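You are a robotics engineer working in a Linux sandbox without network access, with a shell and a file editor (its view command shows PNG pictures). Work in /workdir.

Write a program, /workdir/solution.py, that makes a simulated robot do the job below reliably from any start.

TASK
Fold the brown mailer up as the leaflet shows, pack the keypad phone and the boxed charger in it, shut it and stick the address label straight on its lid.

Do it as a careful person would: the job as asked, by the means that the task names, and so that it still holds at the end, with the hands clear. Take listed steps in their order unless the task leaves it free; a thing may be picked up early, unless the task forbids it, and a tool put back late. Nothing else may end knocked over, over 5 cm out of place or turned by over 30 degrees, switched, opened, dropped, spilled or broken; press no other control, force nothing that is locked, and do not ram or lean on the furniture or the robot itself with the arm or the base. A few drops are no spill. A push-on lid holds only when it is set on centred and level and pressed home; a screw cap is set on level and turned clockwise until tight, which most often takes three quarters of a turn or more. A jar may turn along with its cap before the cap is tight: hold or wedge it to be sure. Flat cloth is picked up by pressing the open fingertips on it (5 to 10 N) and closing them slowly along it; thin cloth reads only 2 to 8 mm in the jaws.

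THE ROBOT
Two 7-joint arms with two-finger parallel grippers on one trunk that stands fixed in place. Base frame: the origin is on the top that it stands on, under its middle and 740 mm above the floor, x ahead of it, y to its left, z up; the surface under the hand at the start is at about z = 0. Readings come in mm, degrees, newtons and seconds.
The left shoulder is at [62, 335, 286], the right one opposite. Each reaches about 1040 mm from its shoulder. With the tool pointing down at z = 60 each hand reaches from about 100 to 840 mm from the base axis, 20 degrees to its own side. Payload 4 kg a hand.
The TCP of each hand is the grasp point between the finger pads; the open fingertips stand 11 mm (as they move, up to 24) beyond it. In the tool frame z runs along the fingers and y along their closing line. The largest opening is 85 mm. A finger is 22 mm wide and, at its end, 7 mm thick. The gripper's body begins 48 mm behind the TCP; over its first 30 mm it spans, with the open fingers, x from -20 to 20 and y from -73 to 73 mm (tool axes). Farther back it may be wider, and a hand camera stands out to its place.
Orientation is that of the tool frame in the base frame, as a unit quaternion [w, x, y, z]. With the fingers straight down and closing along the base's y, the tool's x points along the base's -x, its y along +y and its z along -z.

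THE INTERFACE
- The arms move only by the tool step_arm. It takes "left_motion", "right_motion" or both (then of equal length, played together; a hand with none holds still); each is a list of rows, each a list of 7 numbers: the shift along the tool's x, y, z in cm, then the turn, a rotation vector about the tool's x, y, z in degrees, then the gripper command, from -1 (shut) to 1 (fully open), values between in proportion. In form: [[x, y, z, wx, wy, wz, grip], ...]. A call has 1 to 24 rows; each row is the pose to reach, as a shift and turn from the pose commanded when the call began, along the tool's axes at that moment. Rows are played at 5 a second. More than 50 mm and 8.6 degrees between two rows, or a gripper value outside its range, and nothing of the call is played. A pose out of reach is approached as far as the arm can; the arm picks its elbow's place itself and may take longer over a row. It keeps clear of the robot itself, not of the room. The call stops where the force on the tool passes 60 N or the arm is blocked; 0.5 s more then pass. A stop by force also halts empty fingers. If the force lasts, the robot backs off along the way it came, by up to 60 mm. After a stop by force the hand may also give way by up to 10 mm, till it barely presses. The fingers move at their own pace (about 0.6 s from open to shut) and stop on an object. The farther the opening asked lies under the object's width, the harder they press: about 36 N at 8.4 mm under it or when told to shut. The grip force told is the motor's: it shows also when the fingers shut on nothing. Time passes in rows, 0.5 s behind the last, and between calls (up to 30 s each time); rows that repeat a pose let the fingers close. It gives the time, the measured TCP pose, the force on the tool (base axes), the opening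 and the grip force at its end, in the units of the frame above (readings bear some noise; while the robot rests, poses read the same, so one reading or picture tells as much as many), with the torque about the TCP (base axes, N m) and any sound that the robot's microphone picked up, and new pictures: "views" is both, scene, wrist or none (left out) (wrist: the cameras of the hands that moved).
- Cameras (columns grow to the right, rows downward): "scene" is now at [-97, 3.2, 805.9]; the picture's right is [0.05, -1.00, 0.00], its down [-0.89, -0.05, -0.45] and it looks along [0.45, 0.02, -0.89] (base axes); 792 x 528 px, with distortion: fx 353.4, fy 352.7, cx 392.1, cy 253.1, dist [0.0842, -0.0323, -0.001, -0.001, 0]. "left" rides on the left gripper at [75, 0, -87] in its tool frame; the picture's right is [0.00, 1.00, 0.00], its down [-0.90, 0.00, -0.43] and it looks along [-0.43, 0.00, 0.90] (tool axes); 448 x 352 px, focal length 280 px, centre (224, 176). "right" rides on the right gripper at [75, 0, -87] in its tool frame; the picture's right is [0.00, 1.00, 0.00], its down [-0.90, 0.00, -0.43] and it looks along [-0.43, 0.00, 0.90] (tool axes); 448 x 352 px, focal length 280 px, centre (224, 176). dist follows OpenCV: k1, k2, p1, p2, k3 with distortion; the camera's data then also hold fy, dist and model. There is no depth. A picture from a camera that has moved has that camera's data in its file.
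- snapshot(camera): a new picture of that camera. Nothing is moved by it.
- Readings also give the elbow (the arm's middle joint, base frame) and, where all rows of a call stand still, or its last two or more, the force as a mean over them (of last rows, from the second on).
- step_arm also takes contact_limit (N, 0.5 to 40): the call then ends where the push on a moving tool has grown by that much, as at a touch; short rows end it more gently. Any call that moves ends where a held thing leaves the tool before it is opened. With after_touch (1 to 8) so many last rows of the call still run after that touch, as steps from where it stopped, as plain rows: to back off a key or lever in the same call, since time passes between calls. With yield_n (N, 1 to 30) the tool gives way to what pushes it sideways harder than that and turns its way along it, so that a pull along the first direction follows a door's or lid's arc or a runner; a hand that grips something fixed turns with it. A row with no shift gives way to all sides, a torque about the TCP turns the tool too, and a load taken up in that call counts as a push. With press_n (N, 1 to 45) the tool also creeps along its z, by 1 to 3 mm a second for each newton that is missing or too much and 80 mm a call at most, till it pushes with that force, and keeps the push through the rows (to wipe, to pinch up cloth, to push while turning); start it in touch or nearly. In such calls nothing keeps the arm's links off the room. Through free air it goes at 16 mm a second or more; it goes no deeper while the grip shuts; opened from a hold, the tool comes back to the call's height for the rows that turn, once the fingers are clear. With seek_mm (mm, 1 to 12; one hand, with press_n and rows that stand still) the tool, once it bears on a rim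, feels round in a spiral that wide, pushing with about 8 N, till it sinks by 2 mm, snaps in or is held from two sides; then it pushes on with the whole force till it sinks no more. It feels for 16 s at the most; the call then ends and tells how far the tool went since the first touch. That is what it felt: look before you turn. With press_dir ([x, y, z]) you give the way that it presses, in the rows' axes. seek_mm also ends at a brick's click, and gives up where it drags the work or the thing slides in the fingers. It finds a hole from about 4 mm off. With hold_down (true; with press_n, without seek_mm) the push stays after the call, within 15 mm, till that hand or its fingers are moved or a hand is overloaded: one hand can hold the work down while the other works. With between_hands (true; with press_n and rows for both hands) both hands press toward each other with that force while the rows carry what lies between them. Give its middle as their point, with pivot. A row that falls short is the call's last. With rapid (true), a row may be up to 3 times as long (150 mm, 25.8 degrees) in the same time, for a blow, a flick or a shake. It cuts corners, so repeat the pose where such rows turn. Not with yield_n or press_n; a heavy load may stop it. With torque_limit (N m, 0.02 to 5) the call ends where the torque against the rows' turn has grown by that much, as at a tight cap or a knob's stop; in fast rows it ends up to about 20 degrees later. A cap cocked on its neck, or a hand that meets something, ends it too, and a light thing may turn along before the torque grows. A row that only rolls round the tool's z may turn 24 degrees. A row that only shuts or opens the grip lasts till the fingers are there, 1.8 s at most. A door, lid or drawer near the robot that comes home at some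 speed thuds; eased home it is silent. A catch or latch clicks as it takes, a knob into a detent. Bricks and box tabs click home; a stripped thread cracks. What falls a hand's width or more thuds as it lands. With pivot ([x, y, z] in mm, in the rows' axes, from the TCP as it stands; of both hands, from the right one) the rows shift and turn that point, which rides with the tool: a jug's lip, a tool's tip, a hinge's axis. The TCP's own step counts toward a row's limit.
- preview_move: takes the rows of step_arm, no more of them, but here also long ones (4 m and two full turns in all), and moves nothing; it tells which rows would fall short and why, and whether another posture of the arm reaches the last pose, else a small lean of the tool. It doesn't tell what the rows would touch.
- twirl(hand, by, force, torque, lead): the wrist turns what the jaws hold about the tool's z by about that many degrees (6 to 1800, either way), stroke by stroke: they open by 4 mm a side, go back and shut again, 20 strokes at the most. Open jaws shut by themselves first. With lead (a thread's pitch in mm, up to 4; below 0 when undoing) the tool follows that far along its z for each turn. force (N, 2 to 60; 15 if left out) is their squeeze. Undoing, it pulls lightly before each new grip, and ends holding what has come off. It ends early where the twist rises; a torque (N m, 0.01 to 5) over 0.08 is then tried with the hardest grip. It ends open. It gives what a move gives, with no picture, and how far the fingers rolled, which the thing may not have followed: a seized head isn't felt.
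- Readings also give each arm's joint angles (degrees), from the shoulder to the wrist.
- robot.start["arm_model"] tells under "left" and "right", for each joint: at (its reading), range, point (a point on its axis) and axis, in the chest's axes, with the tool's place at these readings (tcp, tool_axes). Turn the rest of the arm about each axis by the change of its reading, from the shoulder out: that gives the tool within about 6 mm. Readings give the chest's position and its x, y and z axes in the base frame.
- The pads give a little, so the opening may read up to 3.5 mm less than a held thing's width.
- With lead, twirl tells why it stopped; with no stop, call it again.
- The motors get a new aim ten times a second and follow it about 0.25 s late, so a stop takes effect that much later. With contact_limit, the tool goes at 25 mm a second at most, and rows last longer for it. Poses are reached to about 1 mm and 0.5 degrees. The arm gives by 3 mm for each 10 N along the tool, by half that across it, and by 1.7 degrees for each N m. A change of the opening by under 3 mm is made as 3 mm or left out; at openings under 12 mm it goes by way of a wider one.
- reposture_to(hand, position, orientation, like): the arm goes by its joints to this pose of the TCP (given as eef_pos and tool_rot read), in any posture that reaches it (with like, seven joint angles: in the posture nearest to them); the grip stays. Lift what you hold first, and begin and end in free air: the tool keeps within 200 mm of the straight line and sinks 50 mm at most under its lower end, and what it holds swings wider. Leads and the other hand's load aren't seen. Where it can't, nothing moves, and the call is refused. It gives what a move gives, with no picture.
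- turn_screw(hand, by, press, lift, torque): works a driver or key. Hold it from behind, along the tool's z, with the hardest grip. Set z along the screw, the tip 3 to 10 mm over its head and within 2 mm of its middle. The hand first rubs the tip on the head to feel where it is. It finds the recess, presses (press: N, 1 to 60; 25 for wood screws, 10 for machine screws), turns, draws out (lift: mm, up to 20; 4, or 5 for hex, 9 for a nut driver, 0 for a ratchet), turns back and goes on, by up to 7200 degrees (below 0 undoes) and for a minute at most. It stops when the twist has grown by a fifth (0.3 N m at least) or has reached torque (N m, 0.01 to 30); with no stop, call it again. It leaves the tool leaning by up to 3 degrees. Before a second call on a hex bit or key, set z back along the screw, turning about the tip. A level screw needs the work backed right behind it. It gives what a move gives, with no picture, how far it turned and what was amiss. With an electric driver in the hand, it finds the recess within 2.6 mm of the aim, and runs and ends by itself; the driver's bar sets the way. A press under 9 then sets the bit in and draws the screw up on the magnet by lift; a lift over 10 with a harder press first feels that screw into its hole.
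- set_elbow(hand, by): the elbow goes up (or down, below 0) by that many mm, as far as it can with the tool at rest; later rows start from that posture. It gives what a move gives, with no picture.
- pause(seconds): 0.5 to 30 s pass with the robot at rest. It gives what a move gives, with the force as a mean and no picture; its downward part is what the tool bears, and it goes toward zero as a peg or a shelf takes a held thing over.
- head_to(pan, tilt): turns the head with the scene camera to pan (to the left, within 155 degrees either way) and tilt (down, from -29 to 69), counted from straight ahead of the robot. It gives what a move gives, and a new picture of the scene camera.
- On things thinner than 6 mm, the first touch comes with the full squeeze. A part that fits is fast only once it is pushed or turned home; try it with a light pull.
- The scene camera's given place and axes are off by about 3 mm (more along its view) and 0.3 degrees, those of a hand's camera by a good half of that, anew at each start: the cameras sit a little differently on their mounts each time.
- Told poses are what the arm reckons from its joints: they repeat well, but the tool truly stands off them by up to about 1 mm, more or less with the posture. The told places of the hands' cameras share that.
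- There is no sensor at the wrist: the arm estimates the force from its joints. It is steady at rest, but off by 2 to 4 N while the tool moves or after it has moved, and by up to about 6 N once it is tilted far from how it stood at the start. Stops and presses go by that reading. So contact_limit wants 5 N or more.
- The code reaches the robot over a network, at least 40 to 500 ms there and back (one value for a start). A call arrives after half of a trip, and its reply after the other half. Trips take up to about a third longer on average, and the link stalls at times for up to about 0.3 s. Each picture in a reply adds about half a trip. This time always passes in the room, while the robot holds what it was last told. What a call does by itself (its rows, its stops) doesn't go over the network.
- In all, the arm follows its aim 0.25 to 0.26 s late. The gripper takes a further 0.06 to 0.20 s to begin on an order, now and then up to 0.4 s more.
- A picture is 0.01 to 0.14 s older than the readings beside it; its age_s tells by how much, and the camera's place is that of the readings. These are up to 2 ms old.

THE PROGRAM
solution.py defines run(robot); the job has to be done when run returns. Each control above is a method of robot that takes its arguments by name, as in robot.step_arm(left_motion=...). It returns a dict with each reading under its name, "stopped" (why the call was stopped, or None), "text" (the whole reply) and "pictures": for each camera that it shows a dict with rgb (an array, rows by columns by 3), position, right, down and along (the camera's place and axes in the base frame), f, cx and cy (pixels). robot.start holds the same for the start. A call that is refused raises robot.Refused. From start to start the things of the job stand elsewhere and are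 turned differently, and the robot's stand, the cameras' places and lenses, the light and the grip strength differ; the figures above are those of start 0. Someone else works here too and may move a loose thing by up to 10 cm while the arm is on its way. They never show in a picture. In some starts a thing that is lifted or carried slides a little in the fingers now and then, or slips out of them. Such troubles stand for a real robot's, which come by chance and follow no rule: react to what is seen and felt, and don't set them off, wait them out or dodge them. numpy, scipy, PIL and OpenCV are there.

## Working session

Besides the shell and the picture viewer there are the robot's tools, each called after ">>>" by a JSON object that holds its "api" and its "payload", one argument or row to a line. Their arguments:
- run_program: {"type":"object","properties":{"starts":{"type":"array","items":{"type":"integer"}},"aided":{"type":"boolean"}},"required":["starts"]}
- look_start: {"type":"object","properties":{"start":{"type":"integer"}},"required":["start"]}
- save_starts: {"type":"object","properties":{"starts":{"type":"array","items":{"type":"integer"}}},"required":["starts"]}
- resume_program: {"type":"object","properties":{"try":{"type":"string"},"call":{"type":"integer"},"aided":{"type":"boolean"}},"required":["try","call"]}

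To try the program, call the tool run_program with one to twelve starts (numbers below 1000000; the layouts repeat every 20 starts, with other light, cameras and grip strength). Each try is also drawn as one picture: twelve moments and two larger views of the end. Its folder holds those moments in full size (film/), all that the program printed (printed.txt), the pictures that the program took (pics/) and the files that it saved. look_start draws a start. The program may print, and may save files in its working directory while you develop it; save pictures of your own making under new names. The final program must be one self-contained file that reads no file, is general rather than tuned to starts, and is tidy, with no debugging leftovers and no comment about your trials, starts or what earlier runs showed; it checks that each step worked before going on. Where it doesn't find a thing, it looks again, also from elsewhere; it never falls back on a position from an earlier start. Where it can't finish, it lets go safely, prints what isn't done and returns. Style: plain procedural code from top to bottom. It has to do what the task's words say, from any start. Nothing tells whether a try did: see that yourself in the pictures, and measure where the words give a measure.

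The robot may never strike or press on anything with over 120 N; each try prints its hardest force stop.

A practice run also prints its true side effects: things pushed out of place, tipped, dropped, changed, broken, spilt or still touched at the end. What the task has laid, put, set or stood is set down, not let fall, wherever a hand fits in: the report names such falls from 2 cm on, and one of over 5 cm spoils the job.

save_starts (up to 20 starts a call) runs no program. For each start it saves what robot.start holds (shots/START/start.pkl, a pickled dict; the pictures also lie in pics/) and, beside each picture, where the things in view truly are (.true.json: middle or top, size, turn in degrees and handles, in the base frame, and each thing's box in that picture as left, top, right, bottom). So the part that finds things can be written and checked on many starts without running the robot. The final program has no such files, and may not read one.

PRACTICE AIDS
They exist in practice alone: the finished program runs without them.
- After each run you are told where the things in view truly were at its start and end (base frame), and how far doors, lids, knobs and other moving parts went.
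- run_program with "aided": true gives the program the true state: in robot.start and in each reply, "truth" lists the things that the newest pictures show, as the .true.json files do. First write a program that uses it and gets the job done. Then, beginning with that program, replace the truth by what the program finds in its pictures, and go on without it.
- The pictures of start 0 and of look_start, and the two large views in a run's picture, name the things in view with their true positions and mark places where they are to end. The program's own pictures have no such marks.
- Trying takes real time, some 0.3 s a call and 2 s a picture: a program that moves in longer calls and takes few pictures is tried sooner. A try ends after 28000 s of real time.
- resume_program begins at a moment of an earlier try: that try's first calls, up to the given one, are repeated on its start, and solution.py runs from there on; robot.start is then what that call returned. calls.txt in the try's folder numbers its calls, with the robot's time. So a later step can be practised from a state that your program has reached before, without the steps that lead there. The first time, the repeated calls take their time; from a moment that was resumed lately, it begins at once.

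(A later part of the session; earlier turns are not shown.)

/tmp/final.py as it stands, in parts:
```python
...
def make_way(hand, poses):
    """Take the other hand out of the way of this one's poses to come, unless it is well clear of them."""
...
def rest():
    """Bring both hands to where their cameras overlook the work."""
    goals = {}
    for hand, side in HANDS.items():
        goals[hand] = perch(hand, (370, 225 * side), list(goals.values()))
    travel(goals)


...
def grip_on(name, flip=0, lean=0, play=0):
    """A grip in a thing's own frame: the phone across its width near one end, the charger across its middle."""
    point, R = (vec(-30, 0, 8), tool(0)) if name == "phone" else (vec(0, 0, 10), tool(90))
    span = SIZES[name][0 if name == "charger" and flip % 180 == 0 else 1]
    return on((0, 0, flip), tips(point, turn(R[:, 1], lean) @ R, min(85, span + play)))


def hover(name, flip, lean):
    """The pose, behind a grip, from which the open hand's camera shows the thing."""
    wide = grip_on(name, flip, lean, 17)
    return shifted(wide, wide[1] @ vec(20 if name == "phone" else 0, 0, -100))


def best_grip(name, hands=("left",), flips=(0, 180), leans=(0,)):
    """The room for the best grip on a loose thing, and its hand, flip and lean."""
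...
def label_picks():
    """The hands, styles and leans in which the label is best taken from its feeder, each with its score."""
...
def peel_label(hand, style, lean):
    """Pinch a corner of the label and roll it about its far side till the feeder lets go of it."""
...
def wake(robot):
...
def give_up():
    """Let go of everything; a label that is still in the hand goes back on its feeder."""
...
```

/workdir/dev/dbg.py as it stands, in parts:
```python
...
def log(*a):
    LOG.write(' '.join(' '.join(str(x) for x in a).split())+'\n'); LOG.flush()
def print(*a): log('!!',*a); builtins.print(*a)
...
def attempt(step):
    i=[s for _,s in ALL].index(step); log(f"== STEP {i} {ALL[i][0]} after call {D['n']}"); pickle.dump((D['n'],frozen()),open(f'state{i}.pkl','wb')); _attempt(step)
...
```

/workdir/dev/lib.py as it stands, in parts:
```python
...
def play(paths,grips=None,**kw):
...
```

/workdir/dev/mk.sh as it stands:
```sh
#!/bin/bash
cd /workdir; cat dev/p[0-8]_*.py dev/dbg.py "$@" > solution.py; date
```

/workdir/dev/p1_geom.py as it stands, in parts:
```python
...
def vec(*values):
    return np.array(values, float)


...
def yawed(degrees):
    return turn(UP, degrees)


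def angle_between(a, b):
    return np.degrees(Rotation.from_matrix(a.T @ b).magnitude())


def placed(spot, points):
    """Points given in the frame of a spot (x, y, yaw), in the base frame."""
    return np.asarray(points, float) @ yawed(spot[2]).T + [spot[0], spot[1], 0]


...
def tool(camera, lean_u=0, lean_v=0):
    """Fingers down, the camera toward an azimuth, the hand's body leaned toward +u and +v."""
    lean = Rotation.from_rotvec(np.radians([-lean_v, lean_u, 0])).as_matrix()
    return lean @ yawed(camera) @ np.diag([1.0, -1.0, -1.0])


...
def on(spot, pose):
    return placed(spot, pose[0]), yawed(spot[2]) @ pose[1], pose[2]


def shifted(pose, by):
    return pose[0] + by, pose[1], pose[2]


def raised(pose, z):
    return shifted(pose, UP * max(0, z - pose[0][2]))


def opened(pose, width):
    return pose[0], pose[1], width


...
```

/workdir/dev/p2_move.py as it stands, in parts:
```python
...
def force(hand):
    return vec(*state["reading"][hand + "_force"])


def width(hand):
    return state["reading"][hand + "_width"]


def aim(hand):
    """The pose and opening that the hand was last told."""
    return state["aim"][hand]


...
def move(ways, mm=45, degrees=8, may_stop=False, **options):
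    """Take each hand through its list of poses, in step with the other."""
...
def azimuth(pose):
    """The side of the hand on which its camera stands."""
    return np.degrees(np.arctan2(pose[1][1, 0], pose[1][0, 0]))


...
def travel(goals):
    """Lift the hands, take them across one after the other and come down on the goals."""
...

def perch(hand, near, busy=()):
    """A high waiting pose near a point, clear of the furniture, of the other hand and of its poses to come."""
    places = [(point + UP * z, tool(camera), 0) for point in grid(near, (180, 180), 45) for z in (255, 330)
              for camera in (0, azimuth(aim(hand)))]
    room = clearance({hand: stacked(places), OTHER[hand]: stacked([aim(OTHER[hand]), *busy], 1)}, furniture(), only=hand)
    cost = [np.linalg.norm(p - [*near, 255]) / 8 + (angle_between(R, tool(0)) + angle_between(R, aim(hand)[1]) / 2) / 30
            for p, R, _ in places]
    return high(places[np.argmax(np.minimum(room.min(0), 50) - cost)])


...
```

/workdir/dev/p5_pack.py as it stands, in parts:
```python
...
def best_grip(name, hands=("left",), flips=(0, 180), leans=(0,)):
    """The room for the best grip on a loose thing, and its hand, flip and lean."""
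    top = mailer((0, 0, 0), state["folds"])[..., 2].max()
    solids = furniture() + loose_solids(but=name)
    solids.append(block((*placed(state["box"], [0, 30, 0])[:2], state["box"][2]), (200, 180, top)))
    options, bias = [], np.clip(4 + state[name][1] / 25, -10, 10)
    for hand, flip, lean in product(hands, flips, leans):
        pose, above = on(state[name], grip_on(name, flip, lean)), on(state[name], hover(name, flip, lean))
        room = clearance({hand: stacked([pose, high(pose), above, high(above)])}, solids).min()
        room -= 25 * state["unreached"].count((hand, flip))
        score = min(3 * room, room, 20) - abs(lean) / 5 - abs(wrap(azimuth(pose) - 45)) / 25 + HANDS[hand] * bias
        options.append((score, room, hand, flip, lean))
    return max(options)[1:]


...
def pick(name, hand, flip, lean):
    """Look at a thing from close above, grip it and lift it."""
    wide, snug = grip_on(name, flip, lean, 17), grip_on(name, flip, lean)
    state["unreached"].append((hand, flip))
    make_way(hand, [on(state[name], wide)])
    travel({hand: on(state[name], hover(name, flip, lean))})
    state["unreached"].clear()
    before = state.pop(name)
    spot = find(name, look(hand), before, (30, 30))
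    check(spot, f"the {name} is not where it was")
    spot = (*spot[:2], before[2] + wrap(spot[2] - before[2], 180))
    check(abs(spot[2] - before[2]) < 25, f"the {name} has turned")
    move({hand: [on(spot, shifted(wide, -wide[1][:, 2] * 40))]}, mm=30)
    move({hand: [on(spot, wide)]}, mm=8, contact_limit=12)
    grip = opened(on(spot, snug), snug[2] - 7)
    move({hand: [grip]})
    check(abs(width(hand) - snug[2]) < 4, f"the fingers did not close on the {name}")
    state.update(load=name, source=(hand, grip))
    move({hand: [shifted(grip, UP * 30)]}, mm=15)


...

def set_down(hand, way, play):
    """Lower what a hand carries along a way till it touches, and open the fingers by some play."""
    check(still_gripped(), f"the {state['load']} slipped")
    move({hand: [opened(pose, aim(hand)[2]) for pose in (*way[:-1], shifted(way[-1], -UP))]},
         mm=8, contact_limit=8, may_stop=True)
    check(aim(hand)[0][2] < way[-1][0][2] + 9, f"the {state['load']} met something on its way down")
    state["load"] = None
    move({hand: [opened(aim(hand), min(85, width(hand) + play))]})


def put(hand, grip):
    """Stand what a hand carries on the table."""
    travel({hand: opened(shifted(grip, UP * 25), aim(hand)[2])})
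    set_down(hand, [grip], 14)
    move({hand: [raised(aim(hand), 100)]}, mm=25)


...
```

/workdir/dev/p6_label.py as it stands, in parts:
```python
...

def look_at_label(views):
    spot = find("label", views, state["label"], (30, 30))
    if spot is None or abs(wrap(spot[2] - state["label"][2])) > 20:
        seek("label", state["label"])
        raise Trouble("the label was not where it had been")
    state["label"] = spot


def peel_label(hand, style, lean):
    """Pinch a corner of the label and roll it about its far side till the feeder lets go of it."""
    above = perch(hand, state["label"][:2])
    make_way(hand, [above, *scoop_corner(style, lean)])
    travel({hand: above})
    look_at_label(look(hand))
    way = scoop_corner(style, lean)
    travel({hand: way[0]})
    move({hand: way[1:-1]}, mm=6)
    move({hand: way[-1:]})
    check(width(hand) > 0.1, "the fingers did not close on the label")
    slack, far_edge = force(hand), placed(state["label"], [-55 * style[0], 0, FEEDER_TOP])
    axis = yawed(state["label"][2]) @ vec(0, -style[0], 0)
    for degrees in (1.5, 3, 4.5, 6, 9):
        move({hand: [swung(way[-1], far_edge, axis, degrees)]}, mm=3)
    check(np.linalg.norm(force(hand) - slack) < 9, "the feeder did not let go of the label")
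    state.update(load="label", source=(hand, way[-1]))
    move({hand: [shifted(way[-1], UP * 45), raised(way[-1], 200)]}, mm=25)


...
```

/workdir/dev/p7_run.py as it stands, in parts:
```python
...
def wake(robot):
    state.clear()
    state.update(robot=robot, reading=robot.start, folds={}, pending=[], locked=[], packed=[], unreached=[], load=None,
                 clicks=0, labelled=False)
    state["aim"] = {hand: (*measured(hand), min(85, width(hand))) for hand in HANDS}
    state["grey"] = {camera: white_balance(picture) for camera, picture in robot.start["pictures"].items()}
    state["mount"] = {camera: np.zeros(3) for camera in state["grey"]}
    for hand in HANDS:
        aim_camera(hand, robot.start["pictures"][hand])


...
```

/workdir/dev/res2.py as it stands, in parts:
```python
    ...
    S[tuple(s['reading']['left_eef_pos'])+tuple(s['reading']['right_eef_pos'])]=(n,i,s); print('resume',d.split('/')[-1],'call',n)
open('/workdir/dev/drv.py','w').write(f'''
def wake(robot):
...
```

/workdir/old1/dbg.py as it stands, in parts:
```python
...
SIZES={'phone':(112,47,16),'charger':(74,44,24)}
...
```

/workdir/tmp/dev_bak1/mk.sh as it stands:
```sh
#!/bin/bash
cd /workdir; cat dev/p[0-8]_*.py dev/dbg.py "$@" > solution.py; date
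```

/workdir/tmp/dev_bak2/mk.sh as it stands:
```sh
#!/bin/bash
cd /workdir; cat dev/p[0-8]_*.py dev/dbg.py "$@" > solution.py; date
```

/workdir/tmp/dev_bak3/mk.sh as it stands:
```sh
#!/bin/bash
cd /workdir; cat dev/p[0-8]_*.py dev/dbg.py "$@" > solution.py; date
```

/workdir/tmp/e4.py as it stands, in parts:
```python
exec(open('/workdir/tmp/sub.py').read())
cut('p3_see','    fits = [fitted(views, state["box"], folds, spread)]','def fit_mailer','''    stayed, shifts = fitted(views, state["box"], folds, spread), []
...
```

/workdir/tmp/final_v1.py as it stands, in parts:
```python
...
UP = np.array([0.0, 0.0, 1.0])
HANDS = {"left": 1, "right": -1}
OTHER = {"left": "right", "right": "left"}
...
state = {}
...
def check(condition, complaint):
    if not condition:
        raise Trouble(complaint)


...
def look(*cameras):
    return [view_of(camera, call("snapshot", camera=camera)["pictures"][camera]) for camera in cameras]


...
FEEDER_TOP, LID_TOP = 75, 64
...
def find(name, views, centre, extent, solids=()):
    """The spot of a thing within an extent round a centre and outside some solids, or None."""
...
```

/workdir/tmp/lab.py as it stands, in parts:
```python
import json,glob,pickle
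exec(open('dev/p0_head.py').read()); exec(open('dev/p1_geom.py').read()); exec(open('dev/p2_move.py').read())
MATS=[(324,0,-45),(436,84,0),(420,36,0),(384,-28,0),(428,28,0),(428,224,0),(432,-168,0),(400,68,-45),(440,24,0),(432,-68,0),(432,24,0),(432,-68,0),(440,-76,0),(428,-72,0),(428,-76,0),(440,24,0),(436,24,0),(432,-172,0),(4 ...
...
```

>>> {"api": "resume_program", "payload": {
  "try": "068_start1022",
  "call": 210,
  "aided": true
}}

```text
start 1022: the program ran to its end; ended at 447 s after 1 calls; force stops 0; side effects: post charger is still touched; picture: runs/072_start1022/film.png
truly, at the start (base frame, mm): brown mailer middle [334.0, 13.0, 2.0], turned -115.0 degrees; keypad phone middle [135.0, 207.0, 8.0], turned -126.0 degrees; brown mailer inside top [337.0, 11.0, 3.0], turned -115.0 degrees; boxed charger middle [273.0, 341.0, 12.0], turned 20.0 degrees; address label middle [438.0, -312.0, 75.0], turned -64.0 degrees; label feeder middle [471.0, -295.0, 38.0], turned -64.0 degrees; brown mailer right lid wing middle [442.0, -158.0, 2.0], turned to 0.0 degrees (shut 90.0, open 0.0); brown mailer tuck flap middle [561.0, -91.0, 2.0], turned to -0.0 degrees (shut 90.0, open 0.0); brown mailer lid middle [488.0, -57.0, 2.0], turned to -0.0 degrees (shut 90.0, open 0.0); brown mailer right back ear middle [361.0, -130.0, 2.0], turned to 0.0 degrees (shut 90.0, open 0.0); brown mailer back wall middle [411.0, -23.0, 2.0], turned to -0.0 degrees (shut 90.0, open 0.0); brown mailer left lid wing middle [534.0, 43.0, 2.0], turned to 0.0 degrees (shut 90.0, open 0.0); brown mailer left inner wall middle [416.0, 194.0, 2.0], turned to 0.0 degrees (shut 90.0, open 0.0); brown mailer left wall top middle [402.0, 163.0, 2.0], turned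 to 0.0 degrees (shut 90.0, open 0.0); brown mailer right outer wall middle [279.0, -105.0, 2.0], turned to -0.0 degrees (shut 90.0, open 0.0); brown mailer left outer wall middle [388.0, 131.0, 2.0], turned to -0.0 degrees (shut 90.0, open 0.0)
truly, at the end (base frame, mm): brown mailer middle [502.0, -15.0, 2.0], turned 121.0 degrees; keypad phone middle [391.0, 539.0, 8.0], turned 0.0 degrees; boxed charger middle [276.0, 340.0, 208.0], turned 20.0 degrees; address label middle [438.0, -312.0, 75.0], turned -64.0 degrees; label feeder middle [471.0, -295.0, 38.0], turned -64.0 degrees; brown mailer right inner wall middle [400.0, 156.0, 2.0], turned to 0.7 degrees (shut 90.0, open 0.0); brown mailer right lid wing middle [404.0, 54.0, 117.0], turned to 0.2 degrees (shut 90.0, open 0.0); brown mailer left lid wing middle [516.0, -135.0, 117.0], turned to 0.3 degrees (shut 90.0, open 0.0); brown mailer right wall top middle [418.0, 126.0, 2.0], turned to -0.7 degrees (shut 90.0, open 0.0); leaflet middle [613.0, 396.0, 133.0], turned -93.0 degrees; wide plug middle [376.0, -652.0, 4.0], turned -90.0 degrees; brown mailer left back ear middle [508.0, -148.0, 32.0], turned to -22.6 degrees (shut 90.0, open 0.0); brown mailer right back ear middle [389.0, 53.0, 32.0], turned to -22.6 degrees (shut 90.0, open 0.0); brown mailer right front ear middle [494.0, 118.0, 31.0], turned to -0.7 degrees (shut 90.0, open 0.0); brown mailer right outer wall middle [435.0, 96.0, 2.0], turned to 0.1 degrees (shut 90.0, open 0.0); white lead middle [283.0, -673.0, 2.0]
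truly, parts that move: brown mailer right lid wing turns from 90 (shut) to 0 (open) degrees: 0 at the start, 0 to 0.2 on the way, 0.2 at the end; brown mailer tuck flap turns from 90 (shut) to 0 (open) degrees: -0 at the start, -0 to 82.6 on the way, 82.6 at the end; brown mailer lid turns from 90 (shut) to 0 (open) degrees: -0 at the start, -0 to 1.5 on the way, 1.5 at the end; brown mailer right back ear turns from 90 (shut) to 0 (open) degrees: 0 at the start, -22.6 to 0 on the way, -22.6 at the end; brown mailer back wall turns from 90 (shut) to 0 (open) degrees: -0 at the start, -0 to 91.9 on the way, 91.9 at the end; brown mailer left lid wing turns from 90 (shut) to 0 (open) degrees: 0 at the start, 0 to 0.3 on the way, 0.3 at the end; brown mailer left inner wall turns from 90 (shut) to 0 (open) degrees: 0 at the start, 0 to 0 on the way, 0 at the end; brown mailer left wall top turns from 90 (shut) to 0 (open) degrees: 0 at the start, 0 to 0 on the way, 0 at the end
time: 446.4 | left_eef_pos: [282.5, 342.6, 239.4] | left_tool_rot: [0.032, 0.969, 0.173, -0.173] | left_force: [-0.4, -4.0, 0.1] | left_width: 43.7 | left_joint angles: [5.6, 8.6, 16.9, 114.9, -5.8, 77.0, -6.4] | left_elbow: [124.8, 328.8, 701.9]
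boxed charger [276.0, 340.0, 208.0] 20.0
```

>>> {"api": "resume_program", "payload": {
  "try": "068_start1022",
  "call": 242,
  "aided": true
}}

```text
start 1022: the program ran to its end; ended at 502 s after 1 calls; force stops 0; side effects: post charger is still touched; picture: runs/073_start1022/film.png
truly, at the start (base frame, mm): brown mailer middle [334.0, 13.0, 2.0], turned -115.0 degrees; keypad phone middle [135.0, 207.0, 8.0], turned -126.0 degrees; brown mailer inside top [337.0, 11.0, 3.0], turned -115.0 degrees; boxed charger middle [273.0, 341.0, 12.0], turned 20.0 degrees; address label middle [438.0, -312.0, 75.0], turned -64.0 degrees; label feeder middle [471.0, -295.0, 38.0], turned -64.0 degrees; brown mailer right lid wing middle [442.0, -158.0, 2.0], turned to 0.0 degrees (shut 90.0, open 0.0); brown mailer tuck flap middle [561.0, -91.0, 2.0], turned to -0.0 degrees (shut 90.0, open 0.0); brown mailer lid middle [488.0, -57.0, 2.0], turned to -0.0 degrees (shut 90.0, open 0.0); brown mailer right back ear middle [361.0, -130.0, 2.0], turned to 0.0 degrees (shut 90.0, open 0.0); brown mailer back wall middle [411.0, -23.0, 2.0], turned to -0.0 degrees (shut 90.0, open 0.0); brown mailer left lid wing middle [534.0, 43.0, 2.0], turned to 0.0 degrees (shut 90.0, open 0.0); brown mailer left inner wall middle [416.0, 194.0, 2.0], turned to 0.0 degrees (shut 90.0, open 0.0); brown mailer left wall top middle [402.0, 163.0, 2.0], turned to 0.0 degrees (shut 90.0, open 0.0); brown mailer right outer wall middle [279.0, -105.0, 2.0], turned to -0.0 degrees (shut 90.0, open 0.0); brown mailer left outer wall middle [388.0, 131.0, 2.0], turned to -0.0 degrees (shut 90.0, open 0.0)
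truly, at the end (base frame, mm): brown mailer middle [502.0, -15.0, 2.0], turned 121.0 degrees; keypad phone middle [391.0, 539.0, 8.0], turned 0.0 degrees; boxed charger middle [300.0, 163.0, 225.0], turned 16.0 degrees; address label middle [438.0, -312.0, 75.0], turned -64.0 degrees; brown mailer right lid wing middle [404.0, 54.0, 117.0], turned to 0.2 degrees (shut 90.0, open 0.0); brown mailer right back ear middle [389.0, 53.0, 32.0], turned to -22.6 degrees (shut 90.0, open 0.0); brown mailer right inner wall middle [400.0, 156.0, 2.0], turned to 0.7 degrees (shut 90.0, open 0.0); brown mailer right wall top middle [418.0, 126.0, 2.0], turned to -0.7 degrees (shut 90.0, open 0.0); brown mailer tuck flap middle [487.0, -24.0, 171.0], turned to 82.6 degrees (shut 90.0, open 0.0); label feeder middle [471.0, -295.0, 38.0], turned -64.0 degrees; brown mailer right outer wall middle [435.0, 96.0, 2.0], turned to 0.1 degrees (shut 90.0, open 0.0); brown mailer lid middle [460.0, -40.0, 117.0], turned to 1.5 degrees (shut 90.0, open 0.0); brown mailer right front ear middle [494.0, 118.0, 31.0], turned to -0.7 degrees (shut 90.0, open 0.0); brown mailer back wall middle [456.0, -42.0, 33.0], turned to 91.9 degrees (shut 90.0, open 0.0); brown mailer left lid wing middle [516.0, -135.0, 117.0], turned to 0.3 degrees (shut 90.0, open 0.0); brown mailer front wall middle [555.0, 16.0, 32.0], turned to 76.1 degrees (shut 90.0, open 0.0)
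truly, parts that move: brown mailer right lid wing turns from 90 (shut) to 0 (open) degrees: 0 at the start, 0 to 0.2 on the way, 0.2 at the end; brown mailer tuck flap turns from 90 (shut) to 0 (open) degrees: -0 at the start, -0 to 82.6 on the way, 82.6 at the end; brown mailer lid turns from 90 (shut) to 0 (open) degrees: -0 at the start, -0 to 1.5 on the way, 1.5 at the end; brown mailer right back ear turns from 90 (shut) to 0 (open) degrees: 0 at the start, -22.6 to 0 on the way, -22.6 at the end; brown mailer back wall turns from 90 (shut) to 0 (open) degrees: -0 at the start, -0 to 91.9 on the way, 91.9 at the end; brown mailer left lid wing turns from 90 (shut) to 0 (open) degrees: 0 at the start, 0 to 0.3 on the way, 0.3 at the end; brown mailer left inner wall turns from 90 (shut) to 0 (open) degrees: 0 at the start, 0 to 0 on the way, 0 at the end; brown mailer left wall top turns from 90 (shut) to 0 (open) degrees: 0 at the start, 0 to 0 on the way, 0 at the end
time: 501.7 | left_eef_pos: [304.3, 164.3, 243.2] | left_tool_rot: [0.024, 0.983, 0.142, -0.115] | left_force: [-0.2, -2.3, 1.2] | left_width: 43.7 | left_joint angles: [14.7, 10.0, -10.8, 110.1, -8.3, 69.8, -38.4] | left_elbow: [130.8, 316.8, 699.9]
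boxed charger [300.0, 163.0, 225.0] 16.0
```

```bash
cd /workdir && cp -r dev tmp/dev_v1 && cat tmp/sub.py && grep -n "unreached\|perch(" dev/p*.py dev/res2.py | cut -c1-150 && python3 - <<'E'
exec(open('/workdir/tmp/sub.py').read())
import os; os.chdir('/workdir/dev')
def sub(f,*pairs):
    s=open(f).read()
    for a,b in pairs:
        assert s.count(a)==1,(f,a,s.count(a)); s=s.replace(a,b)
    open(f,'w').write(s)
sub('p2_move.py',
('''def perch(hand, near, busy=()):
    """A high waiting pose near a point, clear of the furniture, of the other hand and of its poses to come."""
    places = [(point + UP * z, tool(camera), 0) for point in grid(near, (180, 180), 45) for z in (255, 330)
              for camera in (0, azimuth(aim(hand)))]
''','''def perch(hand, near, busy=(), toward=-np.inf):
    """A high waiting pose near a point, clear of the furniture, of the other hand and of its poses to come.

    The fingers point straight down, or toward a height at that point."""
    places = [(point + UP * z, tool(camera, *np.degrees(np.arctan2(point[:2] - near, z - toward))), 0)
              for point in grid(near, (180, 180), 45) for z in (255, 330) for camera in (0, azimuth(aim(hand)))]
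'''))
sub('p5_pack.py',
('''        room -= 25 * state["unreached"].count((hand, flip))
''','''        room -= 25 * sum(tried == hand and np.linalg.norm(p - pose[0]) < 25 and angle_between(R, pose[1]) < 80
                         for tried, (p, R, _) in state["failed grips"])
'''),
('''    state["unreached"].append((hand, flip))
''','''    state["failed grips"].append((hand, on(state[name], snug)))
'''),
('''    state["unreached"].clear()
''',''),
('''    spot = find(name, look(hand), before, (30, 30))
''','''    spot = find(name, look(hand), before, (30, 30)) or find(name, look(OTHER[hand], "scene"), before, (8, 8))
'''),
('''    check(abs(spot[2] - before[2]) < 25, f"the {name} has turned")
''','''    check(abs(spot[2] - before[2]) < 25, f"the {name} has turned")
'''),
('''    state.update(load=name, source=(hand, grip))
''','''    state["failed grips"].clear()
    state.update(load=name, source=(hand, grip))
'''),
('''def set_down(hand, way, play):
    """Lower what a hand carries along a way till it touches, and open the fingers by some play."""
''','''def set_down(hand, way, play, early=9):
    """Lower what a hand carries along a way till it touches, so much early at most, and open the fingers by some play."""
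'''),
('way[-1][0][2] + 9,','way[-1][0][2] + early,'),
('''    """Stand what a hand carries on the table."""
    travel({hand: opened(shifted(grip, UP * 25), aim(hand)[2])})
    set_down(hand, [grip], 14)
''','''    """Stand what a hand carries on the table; it may have slid down in the fingers."""
    travel({hand: opened(shifted(grip, UP * 30), aim(hand)[2])})
    set_down(hand, [grip], 14, early=22)
'''))
sub('p6_label.py',
('''    above = perch(hand, state["label"][:2])
''','''    above = perch(hand, state["label"][:2], toward=FEEDER_TOP)
'''),
('''    look_at_label(look(hand))
''','''    look_at_label(hand)
'''),
('''def look_at_label(views):
    spot = find("label", views, state["label"], (30, 30))
''','''def look_at_label(hand):
    spot = find("label", look(hand), state["label"], (30, 30)) or find("label", look(*HANDS, "scene"), state["label"], (30, 30))
'''),
('''    slack, far_edge = force(hand), placed(state["label"], [-55 * style[0], 0, FEEDER_TOP])
    axis = yawed(state["label"][2]) @ vec(0, -style[0], 0)
''','''    state.update(load="label", source=(hand, way[-1]))
    far_edge, axis = placed(state["label"], [-55 * style[0], 0, FEEDER_TOP]), yawed(state["label"][2]) @ vec(0, -style[0], 0)
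'''),
('''    check(np.linalg.norm(force(hand) - slack) < 9, "the feeder did not let go of the label")
    state.update(load="label", source=(hand, way[-1]))
    move({hand: [shifted(way[-1], UP * 45), raised(way[-1], 200)]}, mm=25)
''','''    move({hand: [shifted(way[-1], UP * 45)]}, mm=10, contact_limit=20)
    move({hand: [raised(way[-1], 200)]}, mm=25)
    check(width(hand) > 0.1, "the label slipped")
'''))
sub('p7_run.py',
('''    state.update(robot=robot, reading=robot.start, folds={}, pending=[], locked=[], packed=[], unreached=[], load=None,
                 clicks=0, labelled=False)
''','''    state.update(robot=robot, reading=robot.start, folds={}, pending=[], locked=[], packed=[], balked=[], load=None,
                 clicks=0, labelled=False)
'''))
s=open('p5_pack.py').read().replace('"failed grips"','"balked"'); open('p5_pack.py','w').write(s)
s=open('res2.py').read().replace('unreached','balked'); open('res2.py','w').write(s)
E
sed -n '/^def grid/,/^def tool/p' dev/p1_geom.py; awk 'length>132' dev/p[0-8]*.py | wc -l; awk '{ if (length>m) m=length } END {print m}' tmp/final_v1.py
```

```text
def sub(f,*pairs):
    f='/workdir/dev/'+f+'.py'; s=open(f).read()
    for a,b in pairs:
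        assert a in s,(f,a)
        s=s.replace(a,b)
    open(f,'w').write(s)
def cut(f,a,b,new=''):
    f='/workdir/dev/'+f+'.py'; s=open(f).read(); i=s.index(a); j=s.index(b,i) if b else len(s)
    open(f,'w').write(s[:i]+new+s[j:])
dev/p2_move.py:207:def perch(hand, near, busy=()):
dev/p2_move.py:223:        travel({other: perch(other, (330, 340 * HANDS[other]), busy)})
dev/p2_move.py:230:        goals[hand] = perch(hand, (370, 225 * side), list(goals.values()))
dev/p3_see.py:256:        travel({hand: perch(hand, place)})
dev/p5_pack.py:31:        room -= 25 * state["unreached"].count((hand, flip))
dev/p5_pack.py:45:    state["unreached"].append((hand, flip))
dev/p5_pack.py:48:    state["unreached"].clear()
dev/p6_label.py:67:    above = perch(hand, state["label"][:2])
dev/p7_run.py:7:    state.update(robot=robot, reading=robot.start, folds={}, pending=[], locked=[], packed=[], unreached=[], load=None,
dev/res2.py:8:        i=None; n=int(n); r=pickle.load(gzip.open(f'{d}/look{n:03d}.pkl')); s={k:r[k] for k in r if k in ('reading','folds','pending','p
dev/res2.py:13:    D['n'],D['i'],s=S[min(S,key=lambda k:np.linalg.norm(vec(*k)-[*robot.start['left_eef_pos'],*robot.start['right_eef_pos']])) if len(S
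def grid(centre, extent, step):
    xs, ys = np.meshgrid(*(centre[i] + np.arange(-extent[i], extent[i] + 1.0, step) for i in (0, 1)))
    return np.c_[xs.ravel(), ys.ravel(), 0 * xs.ravel()]


def tool(camera, lean_u=0, lean_v=0):
1
135
```

```bash
cd /workdir && grep -h "left the tool" runs/0[56]*/log.txt | awk '{print $3}' | sort | uniq -c; cat > dev/drv.py <<'E'
def run(robot):
    wake(robot); attempt(survey)
    for name in SIZES:
        for k in range(3):
            room,hand,flip,lean=best_grip(name,HANDS,FLIPS[name],LEANS)
            if room<0: log('P',name,'no room',round(room)); break
            state['balked'].append((hand,on(state[name],grip_on(name,flip,lean))))
            try:
                make_way(hand,[on(state[name],grip_on(name,flip,lean,17))]); travel({hand:on(state[name],hover(name,flip,lean))})
            except Trouble as t: log('P trouble',t); continue
            log('P',name,round(room),hand,flip,lean)
            find(name,look(hand),state[name],(30,30)); find(name,look(OTHER[hand],'scene'),state[name],(8,8))
        state['balked'].clear()
    rest()
    _,hand,style,lean=label_picks()[0]
    state['lay']=(hand,style,lean,0,20); log('P label',state['lay'])
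    try: peel_label(hand,style,lean)
    except Trouble as t: print(t)
    give_up()
E
dev/mk.sh dev/drv.py
```

```text
      4 >put
      5 again:
      2 lock_side
      1 park
     20 roll_side
      1 shut
     16 tuck_lid
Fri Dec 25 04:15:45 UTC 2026
```

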